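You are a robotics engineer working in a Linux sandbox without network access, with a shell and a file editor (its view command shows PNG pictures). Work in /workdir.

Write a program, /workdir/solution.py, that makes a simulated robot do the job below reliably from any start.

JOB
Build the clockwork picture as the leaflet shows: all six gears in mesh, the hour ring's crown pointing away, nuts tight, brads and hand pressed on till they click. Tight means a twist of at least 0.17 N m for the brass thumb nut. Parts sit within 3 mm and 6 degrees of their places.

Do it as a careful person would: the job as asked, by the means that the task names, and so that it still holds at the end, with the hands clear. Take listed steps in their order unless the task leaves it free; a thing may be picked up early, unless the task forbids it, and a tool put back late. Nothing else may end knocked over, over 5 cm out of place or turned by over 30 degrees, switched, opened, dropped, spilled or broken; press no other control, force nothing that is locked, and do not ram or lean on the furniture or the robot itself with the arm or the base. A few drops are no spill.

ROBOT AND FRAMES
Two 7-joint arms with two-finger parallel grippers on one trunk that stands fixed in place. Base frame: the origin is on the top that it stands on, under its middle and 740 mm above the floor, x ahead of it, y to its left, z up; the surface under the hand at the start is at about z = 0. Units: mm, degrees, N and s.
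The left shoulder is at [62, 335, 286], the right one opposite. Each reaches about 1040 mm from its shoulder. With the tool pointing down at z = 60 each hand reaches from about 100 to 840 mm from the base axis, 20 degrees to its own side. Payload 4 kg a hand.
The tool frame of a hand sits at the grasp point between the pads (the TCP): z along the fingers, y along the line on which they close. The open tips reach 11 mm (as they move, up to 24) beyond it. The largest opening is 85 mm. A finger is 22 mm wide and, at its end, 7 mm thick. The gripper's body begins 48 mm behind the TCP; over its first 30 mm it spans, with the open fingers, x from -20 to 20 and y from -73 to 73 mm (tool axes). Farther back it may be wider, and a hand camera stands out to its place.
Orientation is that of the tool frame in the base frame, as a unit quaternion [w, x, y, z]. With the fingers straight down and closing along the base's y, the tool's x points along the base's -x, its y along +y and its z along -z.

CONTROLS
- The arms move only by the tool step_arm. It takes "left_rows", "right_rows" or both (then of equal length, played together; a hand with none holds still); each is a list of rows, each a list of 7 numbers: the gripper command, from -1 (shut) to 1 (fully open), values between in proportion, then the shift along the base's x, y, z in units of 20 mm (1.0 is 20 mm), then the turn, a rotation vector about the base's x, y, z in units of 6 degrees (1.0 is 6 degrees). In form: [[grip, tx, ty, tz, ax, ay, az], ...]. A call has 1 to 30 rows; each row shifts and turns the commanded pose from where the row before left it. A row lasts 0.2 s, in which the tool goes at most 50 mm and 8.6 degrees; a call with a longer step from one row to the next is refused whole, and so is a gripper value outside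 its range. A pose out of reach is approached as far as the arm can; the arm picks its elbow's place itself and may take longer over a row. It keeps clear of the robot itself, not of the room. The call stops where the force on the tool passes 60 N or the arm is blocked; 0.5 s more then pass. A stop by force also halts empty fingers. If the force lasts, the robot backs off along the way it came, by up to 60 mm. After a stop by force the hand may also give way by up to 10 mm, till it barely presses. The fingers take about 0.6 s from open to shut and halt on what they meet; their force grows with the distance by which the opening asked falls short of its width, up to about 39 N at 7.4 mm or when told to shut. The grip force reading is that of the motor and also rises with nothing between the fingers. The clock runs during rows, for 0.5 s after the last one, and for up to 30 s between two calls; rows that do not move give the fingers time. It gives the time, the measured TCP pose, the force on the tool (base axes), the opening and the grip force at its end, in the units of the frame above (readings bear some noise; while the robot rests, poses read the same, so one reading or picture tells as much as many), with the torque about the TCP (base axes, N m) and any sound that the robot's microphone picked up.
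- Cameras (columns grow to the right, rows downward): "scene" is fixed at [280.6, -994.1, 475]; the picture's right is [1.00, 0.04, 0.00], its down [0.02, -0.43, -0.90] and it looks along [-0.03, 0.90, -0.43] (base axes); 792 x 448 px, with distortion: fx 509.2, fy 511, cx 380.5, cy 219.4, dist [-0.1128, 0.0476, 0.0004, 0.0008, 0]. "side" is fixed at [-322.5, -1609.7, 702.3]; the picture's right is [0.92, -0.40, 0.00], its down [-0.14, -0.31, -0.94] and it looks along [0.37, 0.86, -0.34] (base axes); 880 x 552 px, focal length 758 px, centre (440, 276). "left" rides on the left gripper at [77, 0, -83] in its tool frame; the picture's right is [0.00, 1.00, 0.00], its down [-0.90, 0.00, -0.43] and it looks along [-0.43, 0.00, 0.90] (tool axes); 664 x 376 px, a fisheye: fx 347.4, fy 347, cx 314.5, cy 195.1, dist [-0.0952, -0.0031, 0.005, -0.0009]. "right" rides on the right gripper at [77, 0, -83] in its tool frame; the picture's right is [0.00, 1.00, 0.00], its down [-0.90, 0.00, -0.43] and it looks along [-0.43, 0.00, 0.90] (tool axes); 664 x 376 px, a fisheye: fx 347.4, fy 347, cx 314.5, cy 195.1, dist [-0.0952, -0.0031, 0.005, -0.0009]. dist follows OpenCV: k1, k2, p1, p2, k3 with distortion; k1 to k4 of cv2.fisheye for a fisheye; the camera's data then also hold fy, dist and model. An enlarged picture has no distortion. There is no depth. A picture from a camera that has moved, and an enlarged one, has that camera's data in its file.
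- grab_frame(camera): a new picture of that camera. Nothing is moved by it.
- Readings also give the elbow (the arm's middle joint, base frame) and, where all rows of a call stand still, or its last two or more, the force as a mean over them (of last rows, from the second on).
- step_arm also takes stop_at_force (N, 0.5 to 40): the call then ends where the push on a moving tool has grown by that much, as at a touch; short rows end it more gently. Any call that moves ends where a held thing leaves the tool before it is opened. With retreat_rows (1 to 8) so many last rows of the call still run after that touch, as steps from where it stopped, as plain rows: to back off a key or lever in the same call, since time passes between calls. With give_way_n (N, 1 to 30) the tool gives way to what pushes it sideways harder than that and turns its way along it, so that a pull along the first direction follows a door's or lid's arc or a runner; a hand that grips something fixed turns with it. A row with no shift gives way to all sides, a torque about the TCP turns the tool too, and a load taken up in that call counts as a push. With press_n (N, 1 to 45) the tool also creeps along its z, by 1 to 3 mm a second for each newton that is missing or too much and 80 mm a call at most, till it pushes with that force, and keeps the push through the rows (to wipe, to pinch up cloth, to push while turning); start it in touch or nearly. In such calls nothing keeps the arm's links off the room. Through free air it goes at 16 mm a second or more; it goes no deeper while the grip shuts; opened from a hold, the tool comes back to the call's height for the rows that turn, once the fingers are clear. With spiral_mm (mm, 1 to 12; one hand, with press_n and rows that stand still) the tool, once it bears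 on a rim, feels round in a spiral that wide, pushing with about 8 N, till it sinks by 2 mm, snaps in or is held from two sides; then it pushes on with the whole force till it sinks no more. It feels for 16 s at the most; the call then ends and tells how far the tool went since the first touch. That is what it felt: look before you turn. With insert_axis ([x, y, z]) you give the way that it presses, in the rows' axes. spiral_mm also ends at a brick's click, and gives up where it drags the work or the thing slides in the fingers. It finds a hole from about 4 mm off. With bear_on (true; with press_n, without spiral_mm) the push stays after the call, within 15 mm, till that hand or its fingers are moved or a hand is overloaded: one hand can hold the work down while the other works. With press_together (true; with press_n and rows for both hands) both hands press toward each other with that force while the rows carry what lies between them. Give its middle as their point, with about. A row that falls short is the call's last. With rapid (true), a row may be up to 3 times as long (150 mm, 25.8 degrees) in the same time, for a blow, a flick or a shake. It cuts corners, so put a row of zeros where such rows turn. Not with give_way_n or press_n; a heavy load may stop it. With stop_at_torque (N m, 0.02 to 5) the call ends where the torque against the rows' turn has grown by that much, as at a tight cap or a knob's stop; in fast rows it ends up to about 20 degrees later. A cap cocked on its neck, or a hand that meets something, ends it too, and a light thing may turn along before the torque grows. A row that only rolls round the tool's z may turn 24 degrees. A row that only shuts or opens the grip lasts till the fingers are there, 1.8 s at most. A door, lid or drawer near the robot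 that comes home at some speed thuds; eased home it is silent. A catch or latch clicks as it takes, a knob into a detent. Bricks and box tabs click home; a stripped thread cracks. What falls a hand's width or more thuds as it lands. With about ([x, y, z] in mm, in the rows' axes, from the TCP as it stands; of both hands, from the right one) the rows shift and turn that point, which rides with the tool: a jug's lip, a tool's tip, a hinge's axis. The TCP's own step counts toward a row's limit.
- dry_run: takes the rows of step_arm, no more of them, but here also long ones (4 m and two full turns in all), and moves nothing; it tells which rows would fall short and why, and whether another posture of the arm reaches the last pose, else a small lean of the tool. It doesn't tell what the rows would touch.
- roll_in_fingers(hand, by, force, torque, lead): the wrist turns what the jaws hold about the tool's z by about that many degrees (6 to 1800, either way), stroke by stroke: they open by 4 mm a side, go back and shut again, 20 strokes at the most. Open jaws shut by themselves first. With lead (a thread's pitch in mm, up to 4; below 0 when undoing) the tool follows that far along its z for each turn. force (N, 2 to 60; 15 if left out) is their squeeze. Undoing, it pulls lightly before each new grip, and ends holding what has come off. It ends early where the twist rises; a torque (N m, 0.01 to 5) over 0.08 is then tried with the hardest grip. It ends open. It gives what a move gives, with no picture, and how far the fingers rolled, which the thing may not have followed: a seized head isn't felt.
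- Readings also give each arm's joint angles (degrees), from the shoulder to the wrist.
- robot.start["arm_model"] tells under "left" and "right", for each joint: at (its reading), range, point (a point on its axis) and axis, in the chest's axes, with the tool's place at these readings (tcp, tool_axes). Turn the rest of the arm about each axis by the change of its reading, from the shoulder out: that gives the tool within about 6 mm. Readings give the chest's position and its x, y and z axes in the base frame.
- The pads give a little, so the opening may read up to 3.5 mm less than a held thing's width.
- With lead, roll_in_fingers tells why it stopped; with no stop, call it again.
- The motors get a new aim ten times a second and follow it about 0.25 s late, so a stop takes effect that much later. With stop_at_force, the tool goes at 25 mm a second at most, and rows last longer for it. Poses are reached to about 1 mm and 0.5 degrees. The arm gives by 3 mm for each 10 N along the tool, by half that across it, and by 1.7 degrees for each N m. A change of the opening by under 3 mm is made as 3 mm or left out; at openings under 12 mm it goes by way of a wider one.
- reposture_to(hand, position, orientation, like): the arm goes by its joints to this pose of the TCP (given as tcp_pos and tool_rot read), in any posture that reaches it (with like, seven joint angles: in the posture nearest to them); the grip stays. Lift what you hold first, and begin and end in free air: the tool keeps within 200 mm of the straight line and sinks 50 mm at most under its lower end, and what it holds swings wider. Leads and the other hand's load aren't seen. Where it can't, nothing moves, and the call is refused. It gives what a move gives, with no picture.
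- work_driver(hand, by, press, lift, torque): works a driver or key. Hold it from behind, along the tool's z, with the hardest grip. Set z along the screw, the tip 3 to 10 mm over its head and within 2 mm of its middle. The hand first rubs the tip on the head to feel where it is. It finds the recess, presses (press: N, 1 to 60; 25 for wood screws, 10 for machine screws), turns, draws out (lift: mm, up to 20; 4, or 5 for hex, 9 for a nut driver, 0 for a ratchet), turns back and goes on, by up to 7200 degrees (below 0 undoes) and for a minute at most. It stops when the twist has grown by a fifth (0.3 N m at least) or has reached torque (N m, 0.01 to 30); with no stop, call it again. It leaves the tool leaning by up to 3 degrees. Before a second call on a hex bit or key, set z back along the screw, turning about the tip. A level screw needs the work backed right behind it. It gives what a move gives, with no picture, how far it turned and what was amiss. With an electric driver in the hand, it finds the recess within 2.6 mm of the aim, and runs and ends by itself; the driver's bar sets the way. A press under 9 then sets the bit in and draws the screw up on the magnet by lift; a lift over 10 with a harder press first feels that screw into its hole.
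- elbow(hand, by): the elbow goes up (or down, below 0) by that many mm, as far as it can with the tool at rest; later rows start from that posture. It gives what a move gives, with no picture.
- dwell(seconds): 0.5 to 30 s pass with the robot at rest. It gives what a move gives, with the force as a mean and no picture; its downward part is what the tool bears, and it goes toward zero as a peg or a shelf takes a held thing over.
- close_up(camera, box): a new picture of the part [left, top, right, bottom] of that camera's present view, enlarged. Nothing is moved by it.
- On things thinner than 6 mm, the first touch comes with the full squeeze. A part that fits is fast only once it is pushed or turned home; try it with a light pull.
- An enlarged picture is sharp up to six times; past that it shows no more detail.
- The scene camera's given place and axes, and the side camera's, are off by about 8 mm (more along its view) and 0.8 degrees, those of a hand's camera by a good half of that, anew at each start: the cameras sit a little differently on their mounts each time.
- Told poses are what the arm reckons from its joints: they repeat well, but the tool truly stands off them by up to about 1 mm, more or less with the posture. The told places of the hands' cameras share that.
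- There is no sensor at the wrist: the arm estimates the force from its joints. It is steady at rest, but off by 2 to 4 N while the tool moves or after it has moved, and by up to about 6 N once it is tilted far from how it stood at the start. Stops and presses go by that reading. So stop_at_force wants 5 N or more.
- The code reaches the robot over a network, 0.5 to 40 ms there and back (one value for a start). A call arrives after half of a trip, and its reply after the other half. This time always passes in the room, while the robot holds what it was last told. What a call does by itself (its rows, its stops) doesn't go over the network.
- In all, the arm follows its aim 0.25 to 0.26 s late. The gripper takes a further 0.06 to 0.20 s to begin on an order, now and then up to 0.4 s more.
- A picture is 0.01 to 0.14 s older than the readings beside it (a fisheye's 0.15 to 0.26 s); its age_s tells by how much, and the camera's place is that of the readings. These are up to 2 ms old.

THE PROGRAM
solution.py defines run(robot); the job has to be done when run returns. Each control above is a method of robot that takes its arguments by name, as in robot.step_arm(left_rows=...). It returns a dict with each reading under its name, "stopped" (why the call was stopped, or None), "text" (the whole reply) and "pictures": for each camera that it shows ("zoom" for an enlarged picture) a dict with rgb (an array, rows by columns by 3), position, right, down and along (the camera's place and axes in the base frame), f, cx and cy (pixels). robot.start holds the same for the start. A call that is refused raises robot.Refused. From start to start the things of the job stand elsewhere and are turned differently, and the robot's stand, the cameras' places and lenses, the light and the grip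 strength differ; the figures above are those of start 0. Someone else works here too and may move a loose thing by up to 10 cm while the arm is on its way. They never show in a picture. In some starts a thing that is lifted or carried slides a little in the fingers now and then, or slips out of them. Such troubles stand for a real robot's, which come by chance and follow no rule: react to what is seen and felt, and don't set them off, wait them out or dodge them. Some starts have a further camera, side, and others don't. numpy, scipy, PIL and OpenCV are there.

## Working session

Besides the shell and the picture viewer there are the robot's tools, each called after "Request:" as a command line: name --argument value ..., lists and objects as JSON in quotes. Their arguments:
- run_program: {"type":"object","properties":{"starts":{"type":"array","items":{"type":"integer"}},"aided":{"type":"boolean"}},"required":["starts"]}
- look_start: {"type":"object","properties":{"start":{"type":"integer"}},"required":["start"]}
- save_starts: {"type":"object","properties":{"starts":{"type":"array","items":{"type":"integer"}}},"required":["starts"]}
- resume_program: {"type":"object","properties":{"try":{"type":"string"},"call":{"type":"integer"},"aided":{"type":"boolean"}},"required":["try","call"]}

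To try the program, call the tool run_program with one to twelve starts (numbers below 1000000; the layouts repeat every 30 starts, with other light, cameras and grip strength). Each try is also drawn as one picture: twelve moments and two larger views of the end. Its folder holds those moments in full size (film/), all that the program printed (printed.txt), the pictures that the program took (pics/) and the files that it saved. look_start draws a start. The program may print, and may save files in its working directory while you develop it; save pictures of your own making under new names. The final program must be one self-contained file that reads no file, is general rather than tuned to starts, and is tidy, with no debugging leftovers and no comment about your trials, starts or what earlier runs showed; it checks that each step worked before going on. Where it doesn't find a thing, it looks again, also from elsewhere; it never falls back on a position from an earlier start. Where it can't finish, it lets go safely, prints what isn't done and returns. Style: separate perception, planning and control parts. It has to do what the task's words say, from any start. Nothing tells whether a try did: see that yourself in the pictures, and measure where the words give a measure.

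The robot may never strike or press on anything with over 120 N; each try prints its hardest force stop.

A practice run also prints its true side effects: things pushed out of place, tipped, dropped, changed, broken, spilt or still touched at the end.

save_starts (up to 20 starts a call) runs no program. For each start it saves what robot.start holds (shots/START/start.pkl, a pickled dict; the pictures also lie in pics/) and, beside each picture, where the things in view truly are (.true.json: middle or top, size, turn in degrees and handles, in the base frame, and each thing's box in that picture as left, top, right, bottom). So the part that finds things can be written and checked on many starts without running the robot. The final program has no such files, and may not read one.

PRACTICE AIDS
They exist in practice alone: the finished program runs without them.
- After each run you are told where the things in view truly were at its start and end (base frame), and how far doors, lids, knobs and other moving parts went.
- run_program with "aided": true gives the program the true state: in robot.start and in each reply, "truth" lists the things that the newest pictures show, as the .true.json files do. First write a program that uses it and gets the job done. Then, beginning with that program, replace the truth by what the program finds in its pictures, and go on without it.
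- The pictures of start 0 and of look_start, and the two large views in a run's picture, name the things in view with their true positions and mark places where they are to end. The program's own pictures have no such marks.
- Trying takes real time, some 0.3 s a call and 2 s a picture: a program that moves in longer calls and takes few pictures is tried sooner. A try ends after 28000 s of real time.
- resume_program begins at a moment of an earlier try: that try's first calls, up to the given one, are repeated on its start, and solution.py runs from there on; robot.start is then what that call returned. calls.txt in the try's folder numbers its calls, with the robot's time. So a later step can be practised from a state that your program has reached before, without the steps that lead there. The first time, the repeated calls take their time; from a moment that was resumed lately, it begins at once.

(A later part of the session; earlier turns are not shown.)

```bash
cd /workdir; cat src/a_geometry.py src/b_kit.py
```

```text
"""Builds the clockwork picture: gears, brads, spacers, hour ring, thumb nuts and hand, in the leaflet's order.

Parts of this file: geometry, the kit, perception, planning, control, the job.
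Lengths are in mm and angles in degrees; a pose is a 4 x 4 matrix.
"""
import copy
import functools
import itertools
from dataclasses import dataclass, field

import cv2
import numpy as np
from numpy.lib.stride_tricks import sliding_window_view
from scipy.optimize import least_squares
from scipy.spatial.transform import Rotation

# ======================================================================== geometry

UP = np.array([0.0, 0.0, 1.0])


def turn(vector):
    """Rotation matrix of a rotation vector."""
    return cv2.Rodrigues(np.radians(np.asarray(vector, float)))[0]


def turn_vector(rotation):
    return Rotation.from_matrix(rotation).as_rotvec(degrees=True)


def pose_of(position, rotation=np.eye(3)):
    pose = np.eye(4)
    pose[:3, :3], pose[:3, 3] = rotation, position
    return pose


def upright(position, yaw=0.0):
    return pose_of(position, turn(UP * yaw))


def moved(pose, shift):
    return pose_of(pose[:3, 3] + shift, pose[:3, :3])


def nudged(pose, change):
    """The pose shifted and turned along its own axes by six numbers."""
    return pose @ pose_of(change[:3], turn(change[3:]))


def apply(pose, points):
    return np.asarray(points, float) @ pose[:3, :3].T + pose[:3, 3]


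def inverse(pose):
    return pose_of(-pose[:3, :3].T @ pose[:3, 3], pose[:3, :3].T)


def difference(start, goal):
    """The shift and the turn that lead from one pose to another."""
    return goal[:3, 3] - start[:3, 3], turn_vector(goal[:3, :3] @ start[:3, :3].T)


def bearing(vector):
    return float(np.degrees(np.arctan2(vector[1], vector[0])))


def heading(angle):
    return np.array([np.cos(np.radians(angle)), np.sin(np.radians(angle)), 0.0])


def yaw_of(pose):
    return bearing(pose[:, 0])


def lean_of(pose):
    return float(np.degrees(np.arccos(np.clip(pose[2, 2], -1, 1))))


def wrap(angle, period=360.0):
    return (angle + period / 2) % period - period / 2


def apart(a, b):
    """Level distance between two points."""
    return float(np.hypot(a[0] - b[0], a[1] - b[1]))


def box_points(xs, ys, zs):
    return np.array(list(itertools.product(xs, ys, zs)), float)


def drum_points(centre, radius, bottom, top):
    return np.array([heading(angle) * radius + [*centre[:2], z] for angle in range(0, 360, 30) for z in (bottom, top)])


# ======================================================================== the kit

RIM, FOOT = 0.0, 1.0  # a foot edge shows only on the side that faces the camera


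def circle(radius, z, kind=RIM, centre=(0, 0), count=48, span=(0, 360)):
    """Edge samples, one a row: point, outward normal, kind."""
    normals = np.array([heading(a) for a in span[0] + (np.arange(count) + 0.5) * (span[1] - span[0]) / count])
    return np.c_[normals * radius + [*centre, z], normals, np.full(count, kind)]


def outline(corners, z, kind=RIM, spacing=1.6):
    """Edge samples along a line of corners that runs anticlockwise."""
    rows = []
    for a, b in zip(np.array(corners[:-1], float), np.array(corners[1:], float)):
        length = np.linalg.norm(b - a)
        count = max(1, round(length / spacing))
        normal = np.array([b[1] - a[1], a[0] - b[0]]) / length
        rows += [[*(a + (b - a) * (k + 0.5) / count), z, *normal, 0, kind] for k in range(count)]
    return np.array(rows)


def mirrored(half):
    return [(x, -y) for x, y in half] + [(x, y) for x, y in half[::-1] if y]


def repeated(sector, count):
    """The corners of one sector, repeated all the way round."""
    corners = [(turn(UP * 360 * k / count) @ [x, y, 0])[:2] for k in range(count) for x, y in sector]
    return corners + corners[:1]


@dataclass(eq=False)
class Shape:
    """A kind of part in its own frame, whose origin is the middle of its underside."""
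    name: str
    colour: str
    swatch: tuple       # radius and height of a circle that shows its colour
    radius: float
    height: float
    period: float       # the turn after which it looks the same; 0 if it is round
    face: float         # the height of its most telling edges
    edges: np.ndarray
    posts: list         # upright cylinders (x, y, radius, top) that together cover it
    grip_width: float
    grip_height: float  # how far above its underside the fingertips end
    bosses: tuple = ()  # cylinders (radius, bottom, top) that hide edges behind them


def gear(name, colour, teeth, arbor=False):
    pitch = 1.5 * teeth
    root, hub, height = pitch - 3.75, 22.0 if arbor else 14.0, 28.0 if arbor else 14.0
    tooth = mirrored([(root - 0.05, 1.92), (pitch, 1.4), (pitch + 2.42, 0.62)])
    edges = [outline(repeated(tooth, teeth), 5.9, spacing=2.2), circle(7.3, hub), circle(8.0, hub - 0.7)]
    edges.append(circle(3.1, height, count=24) if arbor else circle(2.85, hub, count=32))
    if teeth > 10:
        edges.append(circle(root - 1.7, 5.9))
    return Shape(name, colour, swatch=(5.8, hub), radius=pitch + 2.5, height=height, period=360 / teeth, face=5.9,
                 edges=np.vstack(edges), posts=[(0, 0, pitch + 2.5, 6.0), (0, 0, 8.0, height)], grip_width=16.0,
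                 grip_height=7.5, bosses=((8.0, 6.0, hub - 0.7),) + ((4.0, hub, 27.5),) * arbor)


def hour_ring():
    """The crown lies on the x axis."""
    edges = [circle(radius, 5.0, count=30, span=(start + 14, start + 166))
             for radius in (44.85, 42.25) for start in (0, 180)]
    edges += [circle(radius, 5.0, count=56) for radius in (29.0, 31.7)]
    edges += [circle(3.8, 5.0, centre=(x, 0), count=20) for x in (-53, 53)]
    edges += [circle(9.8, 5.0, centre=(-53, 0), count=26, span=(60, 300))]
    edges += [circle(9.8, 5.0, centre=(53, 0), count=7, span=span) for span in ((50, 120), (240, 310))]
    edges += [outline(mirrored([(61.0, 6.7), (73.7, 11.0), (69.2, 4.7), (75.8, 0)]), 5.0, spacing=1.2)]
    posts = [(0, 0, 45.0, 5.0), (-53, 0, 10.0, 5.0), (53, 0, 10.0, 5.0), (66, 0, 13.0, 5.0)]
    return Shape("hour ring", "ivory", swatch=(43.5, 5.0), radius=76.0, height=5.0, period=360, face=5.0,
                 edges=np.vstack(edges), posts=posts, grip_width=18.5, grip_height=0.7)


def enamel_brad():
    rosette = repeated([(8.25, 0), (7.53, 2.02)], 12)
    edges = [outline(rosette, 8.2, spacing=1.0), circle(8.0, 0, FOOT), circle(1.3, 10.4, count=12)]
    return Shape("enamel brad", "red", swatch=(4.0, 9.5), radius=8.3, height=11.0, period=30, face=8.2,
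                 edges=np.vstack(edges), posts=[(0, 0, 8.3, 11.0)], grip_width=16.0, grip_height=2.0)


def spacer():
    edges = [circle(7.5, 14.0), circle(3.45, 14.0, count=40), circle(7.5, 0, FOOT)]
    return Shape("copper spacer", "copper", swatch=(5.5, 14.0), radius=7.5, height=14.0, period=0, face=14.0,
                 edges=np.vstack(edges), posts=[(0, 0, 7.5, 14.0)], grip_width=15.0, grip_height=3.5)


def thumb_nut():
    edges = [circle(12.5, 13.0), circle(3.37, 14.0, count=48), circle(12.5, 4.0, FOOT)]
    return Shape("brass thumb nut", "brass", swatch=(7.0, 14.0), radius=12.8, height=14.0, period=0, face=13.5,
                 edges=np.vstack(edges), posts=[(0, 0, 12.8, 14.0)], grip_width=25.0, grip_height=3.5)


def clock_hand():
    """The pointer lies on the x axis."""
    pointer = mirrored([(8.5, 1.6), (22.7, 1.25), (25.5, 5.0), (37.5, 0)])
    edges = [circle(8.0, 9.0), circle(8.0, 0, FOOT, count=32), outline(pointer, 2.0, spacing=1.2)]
    return Shape("clock hand", "black", swatch=(4.0, 10.5), radius=38.0, height=11.0, period=360, face=9.0,
                 edges=np.vstack(edges), posts=[(0, 0, 8.0, 11.0), (16, 0, 8.0, 2.0), (30, 0, 8.0, 2.0)],
                 grip_width=16.0, grip_height=2.5, bosses=((8.0, 0.0, 9.0),))


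GEARS = [gear("largest brass gear", "brass", 20, arbor=True), gear("large pewter gear", "pewter", 18),
         gear("smallest copper gear", "copper", 10), gear("medium brass gear", "brass", 14),
         gear("small pewter gear", "pewter", 12), gear("broad copper gear", "copper", 16)]
BRAD, SPACER, RING, NUT, HAND = enamel_brad(), spacer(), hour_ring(), thumb_nut(), clock_hand()
KIT = {**{shape: 1 for shape in GEARS}, BRAD: 5, SPACER: 2, RING: 1, NUT: 2, HAND: 1}
BATTEN_TOP = 9.0  # the ring comes on two battens

# Colours as log ratios to the table's: red to green, blue to green, and green itself.
COLOURS = {"brass": (0.12, -0.45, 0.0), "pewter": (-0.05, 0.12, 0.25), "copper": (0.36, -0.24, -0.25),
           "red": (0.8, 0.1, -0.7), "ivory": (-0.03, 0.06, 0.35), "black": (-0.05, 0.16, -1.0)}
COLOUR_SPREAD = (0.17, 0.12, 0.42)

# The board's frame lies in the middle of its face: x away from the robot, y to the left.
BOARD_TOP = 18.0
BOARD_HALF = np.array([80.0, 130.0])
PINS = [(0.0, 72.0), (12.04, 15.37), (-23.1, -9.24), (-32.65, -44.88), (5.3, -57.21), (31.71, -91.02)]
STUDS = [(53.0, 72.0), (-53.0, 72.0)]
RIVETS = box_points((-72, 72), [y for y in range(-120, 121, 20) if y not in (60, 80)], (0,))


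@dataclass(eq=False)
class Place:
    """Where a part belongs on the board."""
    shape: Shape
    point: tuple
    seat: float   # the height of its underside when it is home
    mouth: float  # the height of the top of what it goes onto


STEPS = ([Place(shape, pin, 20.0, 39.0 if shape is GEARS[0] else 41.0) for shape, pin in zip(GEARS, PINS)]
         + [Place(BRAD, pin, 34.5, 41.0) for pin in PINS[1:]] + [Place(SPACER, stud, 18.0, 50.0) for stud in STUDS]
         + [Place(RING, PINS[0], 32.0, 50.0)] + [Place(NUT, stud, 37.0, 50.0) for stud in STUDS]
         + [Place(HAND, PINS[0], 42.0, 48.0)])

# The leaflet's frame lies under the middle of its lower edge. Its teal patches are counted from its top left corner.
LEAFLET_WIDTH, LEAFLET_LENGTH, LEAFLET_LEAN, EASEL_DEPTH = 408.0, 295.0, 32.0, 200.0
LEAFLET_PATCHES = [(14, 80, 63, 103), (95, 399, 60, 115), (9, 145, 148, 199), (170, 237, 150, 185),
                   (248, 315, 150, 185), (326, 393, 150, 185), (14, 80, 235, 270), (95, 165, 240, 283),
                   (172, 272, 218, 272), (286, 393, 216, 280)]
```

```bash
cd /workdir; cat src/g_control.py; cat src/e_reach.py
```

```text
# ======================================================================== control

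ROW_SHIFT, ROW_TURN, CALL_ROWS = 20.0, 6.0, 30
FULL_OPENING = 85.0


class Setback(Exception):
    """Something did not go as planned, and may be tried anew."""


class Arm:
    """Moves one arm and takes pictures with its camera."""

    def __init__(self, robot, side):
        self.robot, self.side = robot, side
        self.reach = Reach(robot.start, side)
        self.reading = robot.start
        self.aim, self.rests = self.pose, 1
        self.jaws = 1.0
        self.mount = np.eye(4)
        self.lens = self.look()
        self.seat = inverse(self.pose) @ self.lens.told

    @property
    def pose(self):
        w, x, y, z = self.reading[self.side + "_tool_rot"]
        return pose_of(self.reading[self.side + "_tcp_pos"], Rotation.from_quat([x, y, z, w]).as_matrix())

    @property
    def opening(self):
        return self.reading[self.side + "_opening"]

    def heard(self, *sounds):
        return any(sound in str(self.reading.get("heard", "")) for sound in sounds)

    def note(self, reading, as_aimed=False):
        """Keeps the commanded pose in step with the readings, averaging out their scatter."""
        self.reading = reading
        self.rests = min(self.rests + 1, 6) if as_aimed and self.miss() < 3 else 1
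        shift, spin = difference(self.aim, self.pose)
        self.aim = pose_of(self.aim[:3, 3] + shift / self.rests, turn(spin / self.rests) @ self.aim[:3, :3])
        return reading["stopped"]

    def miss(self):
        return max(np.linalg.norm(part) for part in difference(self.aim, self.pose))

    def play(self, steps, **options):
        """Sends steps of shift and turn; returns why they were stopped, if they were."""
        for first in range(0, len(steps), CALL_ROWS):
            rows = []
            for shift, spin in steps[first:first + CALL_ROWS]:
                rows.append([self.jaws, *(shift / ROW_SHIFT).tolist(), *(spin / ROW_TURN).tolist()])
                self.aim = pose_of(self.aim[:3, 3] + shift, turn(spin) @ self.aim[:3, :3])
            reading = self.robot.step_arm(**{self.side + "_rows": rows}, **options)
            if self.note(reading, not reading["stopped"] and "press_n" not in options):
                return reading["stopped"]
        return None

    def follow(self, poses, pace=40.0, **options):
        """Goes through these poses, at most pace mm to a row."""
        steps, here = [], self.aim
        for pose in poses:
            shift, spin = difference(here, pose)
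            count = 1 + int(max(np.linalg.norm(shift) / pace, np.linalg.norm(spin) / 8))
            steps, here = steps + [(shift / count, spin / count)] * count, pose
        return self.play(merged(steps, pace) + still(2), **options)

    def go(self, poses, pace=40.0):
        """Follows poses in free air and checks that it got there."""
        stopped = self.follow(poses, pace)
        if stopped or max(np.linalg.norm(part) for part in difference(poses[-1], self.pose)) > 4:
            raise Setback(f"the {self.side} arm did not get there: {stopped or 'out of reach'}")

    def feel(self, goal, pace, force=8.0):
        """Goes slowly towards the goal till it touches something; returns how far above the goal it ends."""
        self.follow([goal], pace, stop_at_force=force)
        trace("    feel", self.pose[:3, 3] - goal[:3, 3], self.reading[self.side + "_wrist_force"], str(self.reading["stopped"])[:70])
        return self.pose[2, 3] - goal[2, 3]

    def press(self, force, rows=5, **options):
        return self.play(still(rows), press_n=force, **options)

    def set_jaws(self, opening):
        self.jaws = float(np.clip(2 * opening / FULL_OPENING - 1, -1, 1))

    def grip(self, opening):
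        self.set_jaws(opening)
        self.play(still(1))

    def reposture(self, pose):
        x, y, z, w = Rotation.from_matrix(pose[:3, :3]).as_quat().tolist()
        self.note(self.robot.reposture_to(hand=self.side, position=pose[:3, 3].tolist(), orientation=[w, x, y, z],
                                          like=self.reach.joints(pose)))

    def view(self, reading, name):
        view = View(reading["pictures"][name], self.mount)
        for body in finger_bodies(self.opening):
            view.hide(apply(self.pose, body))
        return view

    def look(self):
        return self.view(self.robot.grab_frame(camera=self.side), self.side)

    def look_at(self, points):
        """An enlarged picture of as much of these points as is in view."""
        pixels = self.lens.at(self.pose @ self.seat @ self.mount).project(points)
        size = np.array(self.lens.rgb.shape[1::-1])
        low, high = (np.clip(corner, 0, size) for corner in (pixels.min(axis=0) - 6, pixels.max(axis=0) + 6))
        if min(high - low) < 16:
            raise Setback(f"the {self.side} camera does not face what it should see")
        half = np.maximum((high - low) / 2, 40)
        middle = np.clip((high + low) / 2, half, size - half)
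        box = np.round([*(middle - half), *(middle + half)]).astype(int).tolist()
        return self.view(self.robot.close_up(camera=self.side, box=box), "zoom")


def still(count):
    return [(np.zeros(3), np.zeros(3))] * count


def merged(steps, pace):
    """Joins neighbouring steps as long as they fit into one row."""
    joined = steps[:1]
    for shift, spin in steps[1:]:
        both = (joined[-1][0] + shift, turn_vector(turn(spin) @ turn(joined[-1][1])))
        if np.linalg.norm(both[0]) <= pace and np.linalg.norm(both[1]) <= 8:
            joined[-1] = both
        else:
            joined.append((shift, spin))
    return joined

# ======================================================================== planning

WRIST = 310.0                # from the TCP back to the wrist's centre
STRETCH = (247.0, 712.0)     # how near to and how far from its shoulder the wrist gets
TWIST_LIMIT = 152.0          # how far the last joint may turn from its middle
DOWN = np.diag([-1.0, 1.0, -1.0])


def tool_axes(yaw, tilt=0.0):
    """Fingers down, the camera looking towards yaw, the wrist leaning by tilt to the camera's side."""
    return turn(UP * yaw) @ DOWN @ turn([0, -tilt, 0])


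class Reach:
    """One arm with its elbow up. A stance is the wrist's bearing, distance and height, the twist and the tilt."""

    def __init__(self, start, side):
        points = start["arm_model"][side]["point"]
        self.shoulder = np.array(start["chest position"]) + [points[0][0], points[0][1], points[1][2]]
        self.sign = 1.0 if side == "left" else -1.0

    def stance(self, pose):
        wrist = apply(pose, [0, 0, -WRIST]) - self.shoulder
        yaw = bearing(pose[:, 1]) - 90
        tilt = np.degrees(np.arctan2(pose[:3, 2] @ heading(yaw), -pose[2, 2]))
        return np.array([bearing(wrist), np.hypot(*wrist[:2]), wrist[2], wrap(yaw - bearing(wrist) - 180), tilt])

    def pose(self, stance):
        angle, distance, height, twist, tilt = stance
        axes = tool_axes(angle + 180 + twist, tilt)
        return pose_of(self.shoulder + heading(angle) * distance + UP * height + axes[:, 2] * WRIST, axes)

    def aloft(self, outwards, distance, height, twist=0.0):
        """An upright pose, its bearing and twist counted towards the arm's own side."""
        return self.pose([self.sign * outwards, distance, height + WRIST - self.shoulder[2], self.sign * twist, 0])

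    def margin(self, pose):
        """How far the pose lies within reach; a degree counts as a mm."""
        angle, distance, height, twist, _ = self.stance(pose)
        stretch = np.hypot(distance, height)
        return min(stretch - STRETCH[0], STRETCH[1] - stretch, TWIST_LIMIT - abs(twist), 135 - abs(angle),
                   distance - 170)

    def joints(self, pose):
        """Roughly the joint angles of this pose."""
        angle, _, _, twist, _ = self.stance(pose)
        return [-self.sign * angle, 15.0, 0.0, 95.0, 0.0, 70.0, -self.sign * twist]

    def sweep(self, start, goal):
        """Poses that swing round the shoulder from start to goal."""
        first, last = self.stance(start), self.stance(goal)
        count = 1 + int(max(np.abs(last - first) * [0.5, 0.04, 0.04, 0.2, 0.3]))
        return [self.pose(first + (last - first) * k / count) for k in range(1, count)] + [goal]
```

```bash
cd /workdir; cat src/h_job.py
```

```text
# ======================================================================== the job

SAFE_HEIGHT = 335.0
CARRY_HEIGHT = 105.0
# Bearing, distance, height and twist of the poses from which an arm looks over the table.
OVERVIEWS = [(-35, 430, SAFE_HEIGHT, 0), (-30, 320, SAFE_HEIGHT, 140), (-55, 330, SAFE_HEIGHT, 120)]
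SURVEYS = [(-62, 330, 250, 20), (-20, 290, 230, 0), (50, 290, 230, 0), (15, 430, SAFE_HEIGHT, 0),
           (15, 330, SAFE_HEIGHT, 140), (-30, 300, 250, 110)]


class Builder:
    def __init__(self, robot):
        self.arms = [Arm(robot, side) for side in ("left", "right")]
        self.reaches = [arm.reach for arm in self.arms]
        self.table = Table([reach.shoulder for reach in self.reaches])
        self.busy = None   # the arm that is out over the table
        self.held = None   # the part in its fingers
        self.grasp = None  # the tool's pose in that part's frame

    # ---------------------------------------------------------------- getting about

    def travel(self, arm, goal):
        if self.busy not in (None, arm):
            self.park(self.busy)
        self.busy = arm
        self.rise(arm)
        poses = route(arm.reach, self.table, arm.aim, goal, max(arm.opening, (arm.jaws + 1) * FULL_OPENING / 2), self.held)
        if poses is None:
            raise Setback(f"the {arm.side} arm has no clear way")
        arm.go(poses)

    def rise(self, arm):
        if arm.aim[2, 3] < CARRY_HEIGHT - 8:
            arm.go([moved(arm.aim, UP * (CARRY_HEIGHT - arm.aim[2, 3]))], pace=20)

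    def park(self, arm):
        twist = np.clip(arm.reach.stance(arm.aim)[3] * arm.reach.sign, -90, 90)
        self.travel(arm, arm.reach.aloft(50, 330, SAFE_HEIGHT, twist))
        self.busy = None

    def get_ready(self):
        for arm in self.arms:
            arm.go([moved(arm.aim, UP * max(SAFE_HEIGHT + 25 - arm.aim[2, 3], 1))])
        for arm in self.arms:
            arm.reposture(arm.reach.aloft(5, 330, SAFE_HEIGHT + 25))
            self.park(arm)

    # ---------------------------------------------------------------- finding things

    def find_everything(self):
        views = []
        for arm in self.arms:
            for stance in OVERVIEWS:
                self.travel(arm, arm.reach.aloft(*stance))
                views.append(arm.look())
            if self.table.board is None:
                self.table.board = rough_board(views)
                self.table.leaflet, score = find_leaflet(views)
            self.calibrate(arm)
            for view in views[-len(OVERVIEWS):]:
                view.pose = view.told @ arm.mount
            self.table.leaflet, score = find_leaflet(views)
            for stance in SURVEYS:
                self.travel(arm, arm.reach.aloft(*stance))
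                self.scan(arm)
        trace("found", [(p.shape.name, p.pose[:2, 3].round().tolist()) for p in self.table.parts if DEBUG], len(self.table.parts))

    def calibrate(self, arm):
        board, sightings = self.table.board, []
        for twist, height in ((130, 200), (45, 115), (-45, 200), (-130, 115)):
            outward = bearing(board[:3, 3] - arm.reach.shoulder)
            yaw = outward + 180 + arm.reach.sign * twist
            place = board[:3, 3] + heading(yaw) * (55 - 0.25 * height) + UP * (height - BOARD_TOP)
            stance = arm.reach.stance(pose_of(place, tool_axes(yaw)))
            stance[1] = np.clip(stance[1], 255, 660)
            self.travel(arm, arm.reach.pose(stance))
            view = arm.look_at(apply(board, RIVETS * 1.15))
            points, pixels = find_rivets(view, board, rough=True)
            if len(points) >= 7:
                sightings.append((view, points, pixels))
        arm.mount, self.table.board, error = calibrate(sightings, board)
        trace("mount", six(arm.mount), six(self.table.board), error)

    def scan(self, arm):
        """Looks for parts that are not yet known."""
        view = arm.look()
        for body in self.table.bodies():
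            view.hide(body)
        for middle, radius in find_blobs(view):
            if self.table.room(np.array([[*middle[:2], 0, 0]]), self.table.posts()) < 3:
                continue
            try:
                found = identify(arm.look_at(drum_points(middle, radius + 12, 0, 20)), middle, radius)
            except Setback:
                continue
            if found:
                self.table.add(Part(*found))

    def search(self, shape, near=None):
        """Looks for a loose part of this kind, first round the given point and then everywhere."""
        spots = []
        if near is not None and self.busy:
            angle, distance, _, twist, _ = self.busy.reach.stance(pose_of(near, tool_axes(0)))
            sign = self.busy.reach.sign
            spots += [(self.busy, (sign * angle, np.clip(distance, 290, 600), 230, twist)) for twist in (0, 110)]
        for arm, stance in spots + [(arm, stance) for arm in self.arms for stance in SURVEYS]:
            try:
                arm.set_jaws(FULL_OPENING)
                self.travel(arm, arm.reach.aloft(*stance))
            except Setback:
                continue
            self.scan(arm)
            if self.table.complete(shape):
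                return

    def sight_board(self, arm):
        board = fit_board(arm.look_at(apply(self.table.board, RIVETS * 1.1)), self.table.board)
        if board is None:
            raise Setback("the board does not show")
        trace("  board", six(board))
        return board

    def look_at_part(self, arm, shape, pose, margin):
        return arm.look_at(apply(pose, drum_points((0, 0), shape.radius + margin, 0, shape.height)))

    # ---------------------------------------------------------------- taking and leaving

    def take(self, arm, part, grasp):
        shape, pose = part.shape, part.pose @ grasp
        part.refused.append(pose)
        arm.set_jaws(take_opening(shape))
        self.travel(arm, moved(pose, UP * HOVER))
        fit = measure_resting(self.look_at_part(arm, shape, part.pose, 14), shape, part.pose, 12)
        trace("  lies", shape.name, arm.side, six(fit.pose), fit.quality, fit.extent, arm.reach.stance(pose))
        if not fit.good:
            self.table.parts.remove(part)
            self.search(shape, part.pose[:3, 3])
            raise Setback(f"the {shape.name} was not where it had been")
        spin = 0 if shape.period < 360 else yaw_of(fit.pose) - yaw_of(part.pose)
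        pose = upright(fit.pose[:3, 3], yaw_of(part.pose) + spin) @ grasp
        part.pose = fit.pose
        arm.go([moved(pose, UP * 30)], pace=20)
        if arm.feel(pose, 3.0) > 2:
            raise Setback(f"the fingers met something on their way down to the {shape.name}")
        arm.grip(0)
        trace("  opening", arm.opening, arm.pose[:3, 3] - pose[:3, 3])
        if abs(arm.opening - shape.grip_width) > 3:
            arm.grip(take_opening(shape))
            raise Setback(f"the fingers missed the {shape.name}")
        self.held, self.grasp = part, inverse(part.pose) @ arm.pose
        part.refused.clear()
        if lean_of(pose) > 175:
            self.sight_held(arm, (2, 1, 0.3, 0.3, 0.5, 3))

    def sight_held(self, arm, slack):
        """Measures how the part sits in the fingers."""
        shape, guess = self.held.shape, arm.pose @ inverse(self.grasp)
        view = self.look_at_part(arm, shape, guess, 8)
        fit = refine(view, shape, match(view, shape, guess, 6, 10), guess, slack, arm.pose[:3, :3])
        trace("  held", six(inverse(arm.pose) @ guess)[:3], (np.array(difference(guess, fit.pose)) @ arm.pose[:3, :3]).ravel(), fit.quality, fit.extent)
        keep("held", view, shape.name, guess, arm.pose, fit.pose)
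        if not fit.good:
            raise Setback(f"the {shape.name} does not show in the fingers")
        self.grasp = inverse(fit.pose) @ arm.pose

    def let_go(self, arm):
        part, self.held = self.held, None
        part.pose = arm.pose @ inverse(self.grasp)
        arm.grip(leave_opening(part.shape))
        self.rise(arm)

    def put_down(self, arm, place):
        part = self.held
        spot = plan_resting(self.reaches, arm.reach, self.table, part, self.grasp, place)
        if spot is None:
            raise Setback("there is no free spot on the table")
        pose = spot @ self.grasp
        self.travel(arm, moved(pose, UP * HOVER))
        arm.go([moved(pose, UP * 15)], pace=20)
        trace("  down", six(spot), arm.feel(moved(pose, -2 * UP), 1.2))
        self.let_go(arm)
        part.pose = spot

    def fetch(self, place):
        """Gets a part for this place into the fingers, setting it down within better reach if need be."""
        for _ in range(3):
            if not self.table.loose(place.shape):
                self.search(place.shape)
            parts = self.table.loose(place.shape)
            if not parts:
                raise Setback(f"no {place.shape.name} is to be seen")
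            plans = [(plan, part) for part in parts if (plan := plan_fitting(self.reaches, self.table, part, place))]
            direct = bool(plans)
            plans = plans or [(plan, part) for part in parts if (plan := plan_fetching(self.reaches, self.table, part))]
            if not plans:
                raise Setback(f"the {place.shape.name} is out of reach")
            (_, reach, grasp), part = max(plans, key=lambda one: one[0][0])
            arm = self.arms[self.reaches.index(reach)]
            self.take(arm, part, grasp)
            if direct:
                return
            self.put_down(arm, place)
        raise Setback(f"the {place.shape.name} cannot be brought to its place")

    # ---------------------------------------------------------------- fitting

    def line_up(self, arm, place):
        """Brings the held part over its place; returns the tool's pose at which it will be home."""
        rating, ending = best_ending(arm.reach, self.table, self.held, self.grasp, endings(self.table, place))
        self.travel(arm, moved(ending @ self.grasp, UP * (CARRY_HEIGHT - (ending @ self.grasp)[2, 3])))
        on_board = inverse(self.table.board) @ ending
        board = self.sight_board(arm)
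        self.table.board = upright([*board[:2, 3], BOARD_TOP], yaw_of(board))
        self.sight_held(arm, (2, 0.5, 1.0, 0.4, 1.5, 3))
        return board @ on_board @ self.grasp

    def slip_on(self, arm, place, rest):
        """Lowers the held part onto its pin till it is less than rest above its seat."""
        home = self.line_up(arm, place)
        arm.go([moved(home, UP * (place.mouth + 4 - place.seat))], pace=15)
        short = arm.feel(moved(home, -UP), 1.2) - 1
        trace("  short", short, arm.pose[:2, 3] - home[:2, 3], arm.reading[arm.side + "_wrist_force"], arm.reading["stopped"])
        if short > rest:
            arm.press(10, rows=2, spiral_mm=3)
            short = arm.pose[2, 3] - home[2, 3]
            trace("  spiral", short, arm.pose[:2, 3] - home[:2, 3], arm.reading["stopped"])
        if short > rest:
            raise Setback(f"the {place.shape.name} stopped {short:.1f} mm short of its seat")
        return short

    def check_seat(self, arm, part, place):
        seat = self.table.spot(place.point, place.seat)
        guess = upright(seat[:3, 3], yaw_of(part.pose))
        view = self.look_at_part(arm, part.shape, guess, 10)
        fit = refine(view, part.shape, match(view, part.shape, guess, 6), guess, (0.6, 0.6, 4, 1, 1, 30))
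        trace("  seat", six(inverse(seat) @ fit.pose), fit.quality, fit.extent)
        keep("seat", view, part.shape.name, guess, arm.pose, fit.pose)
        part.pose = fit.pose

    def press_home(self, arm, place):
        shape = place.shape
        top = self.table.spot(place.point, place.seat + shape.height + tip_reach(0))
        home = pose_of(top[:3, 3], tool_axes(bearing(arm.aim[:, 1]) - 90))
        arm.set_jaws(0)
        arm.go([moved(home, UP * 12)], pace=10)
        trace("  touch", arm.feel(moved(home, -2 * UP), 1.0) - 2)
        for force in (25, 35, 45):
            arm.press(force)
            trace("  press", force, arm.pose[:3, 3] - home[:3, 3], arm.reading.get("heard"), arm.reading[arm.side + "_wrist_force"])
            if arm.heard("snap", "click"):
                break
        self.rise(arm)

    def tighten(self, arm):
        for _ in range(6):
            arm.note(arm.robot.roll_in_fingers(hand=arm.side, by=720, lead=1.0, torque=0.25))
            trace("  roll", arm.pose[:3, 3], [line for line in arm.reading["text"].split("\n") if not line.startswith(("left_", "right_", "chest"))])
            if arm.reading["stopped"]:
                break

    def fit(self, place):
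        if self.held is None:
            self.fetch(place)
        arm, part, shape = self.busy, self.held, place.shape
        self.slip_on(arm, place, {BRAD: 4, HAND: 4, NUT: 11.5}.get(shape, 2))
        if shape is NUT:
            checkpoint(self, "nut on")
            self.tighten(arm)
        self.let_go(arm)
        if shape in (BRAD, HAND):
            self.press_home(arm, place)
        self.check_seat(arm, part, place)
        part.place = place

    def recover(self):
        arm, part = self.busy, self.held
        if part and arm.opening < part.shape.grip_width - 5:
            self.held = None
            self.table.parts.remove(part)
            self.search(part.shape, arm.pose[:3, 3])

    def build(self):
        for number, place in enumerate(STEPS):
            if any(part.place is place for part in self.table.parts):
                continue
            checkpoint(self, f"step {number} {place.shape.name}")
            for _ in range(5):
                try:
                    self.fit(place)
                    break
                except Setback as why:
                    print("setback:", why)
                    self.recover()
            else:
                return
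        self.park(self.busy)
```

```bash
cd /workdir; cat src/f_plan.py
```

```text
@dataclass(eq=False)
class Part:
    shape: Shape
    pose: np.ndarray
    place: Place = None
    refused: list = field(default_factory=list)  # tool poses that did not get hold of it

    def posts(self):
        posts = np.array(self.shape.posts, float)
        tops = apply(self.pose, posts[:, [0, 1, 3]])
        return np.c_[tops[:, :2], posts[:, 2], tops[:, 2] + posts[:, 2] * np.sin(np.radians(lean_of(self.pose)))]


@functools.lru_cache
def hand_balls(opening):
    """Balls (x, y, z, radius) in the tool frame that cover a hand, its camera and its wrist."""
    tip, gap = tip_reach(opening), opening / 2
    balls = [(0, 0, -85, 40), (0, 0, -130, 42), (87, 0, -92, 22), (55, 0, -110, 18), (-58, 0, -97, 22),
             (55, 20, -157, 32), (55, -20, -157, 32)] + [(0, 0, -z, 50) for z in range(180, 331, 50)]
    for side in (-1, 1):
        points = [box_points(np.linspace(-11, 11, 7), side * (gap + np.array([0, 3.5, 7])), (tip,)),
                  box_points((-8, 0, 8), side * (gap + np.array([11, 15])), (tip - 5,)),
                  box_points((-11, 11), side * (gap + np.array([0, 7])), (tip - 12, tip - 25))]
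        balls += [(*point, 0) for point in np.vstack(points)]
        balls += [(0, side * (gap + 16), tip - 52, 19), (0, side * 52, -65, 24)]
    return np.array(balls, float)


class Table:
    """What is known to stand on the table."""

    def __init__(self, shoulders):
        self.board = self.leaflet = None
        self.parts, self.strays = [], []
        self.frame = [(*shoulder[:2], 54.0, 350.0) for shoulder in shoulders]
        self.frame += [(0, 0, 48.0, 105.0), (42, 0, 36.0, 105.0), (0, 0, 30.0, 900.0)]

    def spot(self, point, height):
        """The pose on the board at this point of it and this height above the table."""
        return self.board @ upright([*point, height - BOARD_TOP])

    def loose(self, shape):
        return [part for part in self.parts if part.shape is shape and part.place is None]

    def complete(self, shape):
        return sum(part.shape is shape for part in self.parts) >= KIT[shape]

    def add(self, part):
        """A part of a kind that is complete has been moved: the nearest one known is taken to be it."""
        same = sorted(self.loose(part.shape), key=lambda other: apart(other.pose[:3, 3], part.pose[:3, 3]))
        if same and (self.complete(part.shape) or apart(same[0].pose[:3, 3], part.pose[:3, 3]) < 12):
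            self.parts.remove(same[0])
        if not self.complete(part.shape):
            self.parts.append(part)

    def fitted(self, shape):
        return next(part for part in self.parts if part.shape is shape and part.place is not None)

    def posts(self, but=None):
        rows = self.frame + self.strays
        if self.board is not None:
            rows += [(*self.spot(pin, 0)[:2, 3], 3.0, 41.0) for pin in PINS]
            rows += [(*self.spot(stud, 0)[:2, 3], 3.5, 50.0) for stud in STUDS]
        return np.vstack([rows] + [part.posts() for part in self.parts if part is not but])

    def bodies(self):
        """The corners of convex bodies that cover all of it."""
        bodies = [drum_points((x, y), radius + 2, 0, min(top, 300)) for x, y, radius, top in self.posts()]
        xs, ys = np.outer(BOARD_HALF + 13, (-1, 1))
        return bodies + [apply(self.board, box_points(xs, ys, (-BOARD_TOP, 0))), easel_corners(self.leaflet, 6)]

    def room(self, balls, posts):
        """The smallest sideways gap between these balls and anything that reaches up to them."""
        low = balls[:, 2] - balls[:, 3]
        gaps = np.linalg.norm(balls[:, None, :2] - posts[:, :2], axis=2) - posts[:, 2] - balls[:, 3:]
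        room = np.min(gaps, where=low[:, None] < posts[:, 3] + 0.5, initial=999.0)
        if self.board is not None:
            gaps = (np.abs(apply(inverse(self.board), balls[:, :3])[:, :2]) - BOARD_HALF - 11).max(axis=1)
            room = np.min(gaps - balls[:, 3], where=low < BOARD_TOP + 0.5, initial=room)
        if self.leaflet is not None:
            x, y, z = apply(inverse(self.leaflet), balls[:, :3]).T
            cos, sin = heading(LEAFLET_LEAN)[:2]
            gaps = np.max([z * sin - x * cos, np.abs(y) - LEAFLET_WIDTH / 2, z - LEAFLET_LENGTH * cos,
                           x - EASEL_DEPTH], axis=0)
            room = min(room, (gaps - balls[:, 3]).min() - 6)
        return room

    def hand_room(self, pose, opening, posts):
        balls = hand_balls(round(opening))
        return self.room(np.c_[apply(pose, balls[:, :3]), balls[:, 3]], posts)


def route(reach, table, start, goal, opening, load=None):
    """Poses that lead from start to goal within reach and clear of everything; None if there are none."""
    posts = table.posts(but=load) + [0, 0, 0, 12]
    rooms = [table.hand_room(pose, opening, posts) for pose in (start, goal)]
    wanted = min(12.0, min(rooms) - 1)

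    def clear(a, b):
        return all(reach.margin(pose) > -6 and table.hand_room(pose, opening, posts) >= wanted
                   for pose in reach.sweep(a, b))

    def exits(pose):
        found = []
        for height, distance, swing in itertools.product((0, 220, 340), (999, 420, 280), (0, -15, 15)):
            stance = reach.stance(moved(pose, UP * max(height - pose[2, 3], 0)))
            via = reach.pose([stance[0] + swing, min(stance[1], distance), *stance[2:]])
            if clear(pose, via):
                found.append((np.linalg.norm(via[:3, 3] - pose[:3, 3]), via))
        return found

    if rooms[1] < 0 or reach.margin(goal) < -6:
        return None
    if clear(start, goal):
        return reach.sweep(start, goal)
    for (_, out), (_, into) in sorted(itertools.product(exits(start), exits(goal)), key=lambda two: two[0][0] + two[1][0]):
        if clear(out, into):
            return reach.sweep(start, out) + reach.sweep(out, into) + reach.sweep(into, goal)
    return None


HOVER = 75.0
ROUND_TURNS = range(0, 360, 15)


def take_opening(shape):
    return shape.grip_width + 15


def leave_opening(shape):
    return shape.grip_width + 8


def grasps(part, tilt):
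    """Tool poses in the part's frame that hold it, with the pads' lower corner on its middle when tilted."""
    shape = part.shape
    lead = 6.5 * np.sign(tilt)
    rise = shape.grip_height + (11 - abs(lead)) * np.sin(np.radians(abs(tilt)))
    if shape is RING:
        raised = part.pose[2, 3] > BATTEN_TOP / 2
        holds = [(heading(angle) * 35.8 + UP * (rise - 3.0 * (raised and angle == 90)), angle + side)
                 for angle in (90, 60, 120, -110, -125, -50) for side in (-90, 90)]
    else:
        holds = [(UP * rise, yaw) for yaw in range(0, 360, 10)]
    reach = np.array([lead, 0, tip_reach(shape.grip_width)])
    return [pose_of(point - tool_axes(yaw, tilt) @ reach, tool_axes(yaw, tilt)) for point, yaw in holds]


def merit(reach, table, pose, opening, posts):
    """How comfortably the arm works at this pose, up to 28; below 0 if it cannot."""
    margin = min(reach.margin(pose), reach.margin(moved(pose, UP * HOVER)))
    room = table.hand_room(pose, opening, posts) if margin > 0 else -1
    return min(room, 14) + min(margin / 2, 14) if room > 2 else -1


def takings(reach, table, part, tilt):
    """The grasps that this arm can take the part with and their merits, the best first."""
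    posts, found = table.posts(but=part), []
    for grasp in grasps(part, tilt):
        pose = part.pose @ grasp
        if not any(max(map(np.linalg.norm, difference(pose, other))) < 22 for other in part.refused):
            found.append((merit(reach, table, pose, take_opening(part.shape), posts), grasp))
    return sorted((one for one in found if one[0] > 0), key=lambda one: -one[0])


def best_ending(reach, table, part, grasp, endings):
    """Of the poses in which the part may end, the one that suits this grasp best, and its merit."""
    posts = table.posts(but=part)
    rated = [(merit(reach, table, pose @ grasp, leave_opening(part.shape), posts), pose) for pose in endings]
    return max(rated, key=lambda one: (round(one[0]), -abs(reach.stance(one[1] @ grasp)[3])))


def endings(table, place):
    """The poses in which a part sits rightly in its place; a gear's teeth face the gaps of the one before."""
    shape, seat = place.shape, table.spot(place.point, place.seat)
    if shape in (RING, HAND):
        return [seat]
    if shape not in GEARS[1:]:
        return [seat @ upright(np.zeros(3), yaw) for yaw in ROUND_TURNS]
    before = table.fitted(GEARS[GEARS.index(shape) - 1])
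    towards = bearing(seat[:3, 3] - before.pose[:3, 3])
    tooth = towards + 180 + (0.5 - (yaw_of(before.pose) - towards) / before.shape.period) * shape.period
    return [upright(seat[:3, 3], yaw) for yaw in np.arange(0, 359, shape.period) + tooth]


def plan_fitting(reaches, table, part, place):
    """The merit, arm and upright grasp that bring the part to its place in one go; None if there is none."""
    best = None
    for reach in reaches:
        for taking, grasp in takings(reach, table, part, 0):
            bonus = (3 * (grasp[2, 3] < tip_reach(part.shape.grip_width))
                     - apart(part.pose[:3, 3], reach.shoulder) / 300)
            if best and taking + bonus <= best[0]:
                continue
            leaving = best_ending(reach, table, part, grasp, endings(table, place))[0]
            if leaving > 0 and (best is None or min(taking, leaving) + bonus > best[0]):
                best = (min(taking, leaving) + bonus, reach, grasp)
    return best


def plan_fetching(reaches, table, part):
    """The merit, arm and grasp, tilted if need be, that take the part from where it lies; None if there is none."""
    options = [(taking - 0.4 * abs(tilt) - apart(part.pose[:3, 3], reach.shoulder) / 300, reach, grasp)
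               for reach in reaches for tilt in (0, 12, -12, 20, -20, 28, -28, 35, -35, 42)
               for taking, grasp in takings(reach, table, part, tilt)[:1]]
    return max(options, key=lambda option: option[0], default=None)


def plan_resting(reaches, reach, table, part, grasp, place):
    """A free spot on the table for the held part, from which it can be fitted if there is such a spot."""
    posts = table.posts(but=part)
    spots = [table.spot(point[:2], 0) for point in box_points(range(-180, 121, 30), range(-360, 361, 30), (0,))]
    spots = [spot for spot in spots if table.room(np.array([[*spot[:3, 3], part.shape.radius + 22]]), posts) > 0]
    spots.sort(key=lambda spot: apart(spot[:3, 3], part.pose[:3, 3]) + apart(spot[:3, 3], table.board[:3, 3]))
    best, lying = (-1, None), part.pose
    for spot in spots:
        leaving, pose = best_ending(reach, table, part, grasp, [nudged(spot, [0, 0, 0, 0, 0, yaw]) for yaw in ROUND_TURNS])
        if leaving > 0:
            part.pose = pose
            fitting = plan_fitting(reaches, table, part, place) if place else (28,)
            part.pose = lying
            best = max(best, (min(leaving, fitting[0]) if fitting else 0, pose), key=lambda one: one[0])
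        if best[0] > 26.4:
            break
    return best[1]
```

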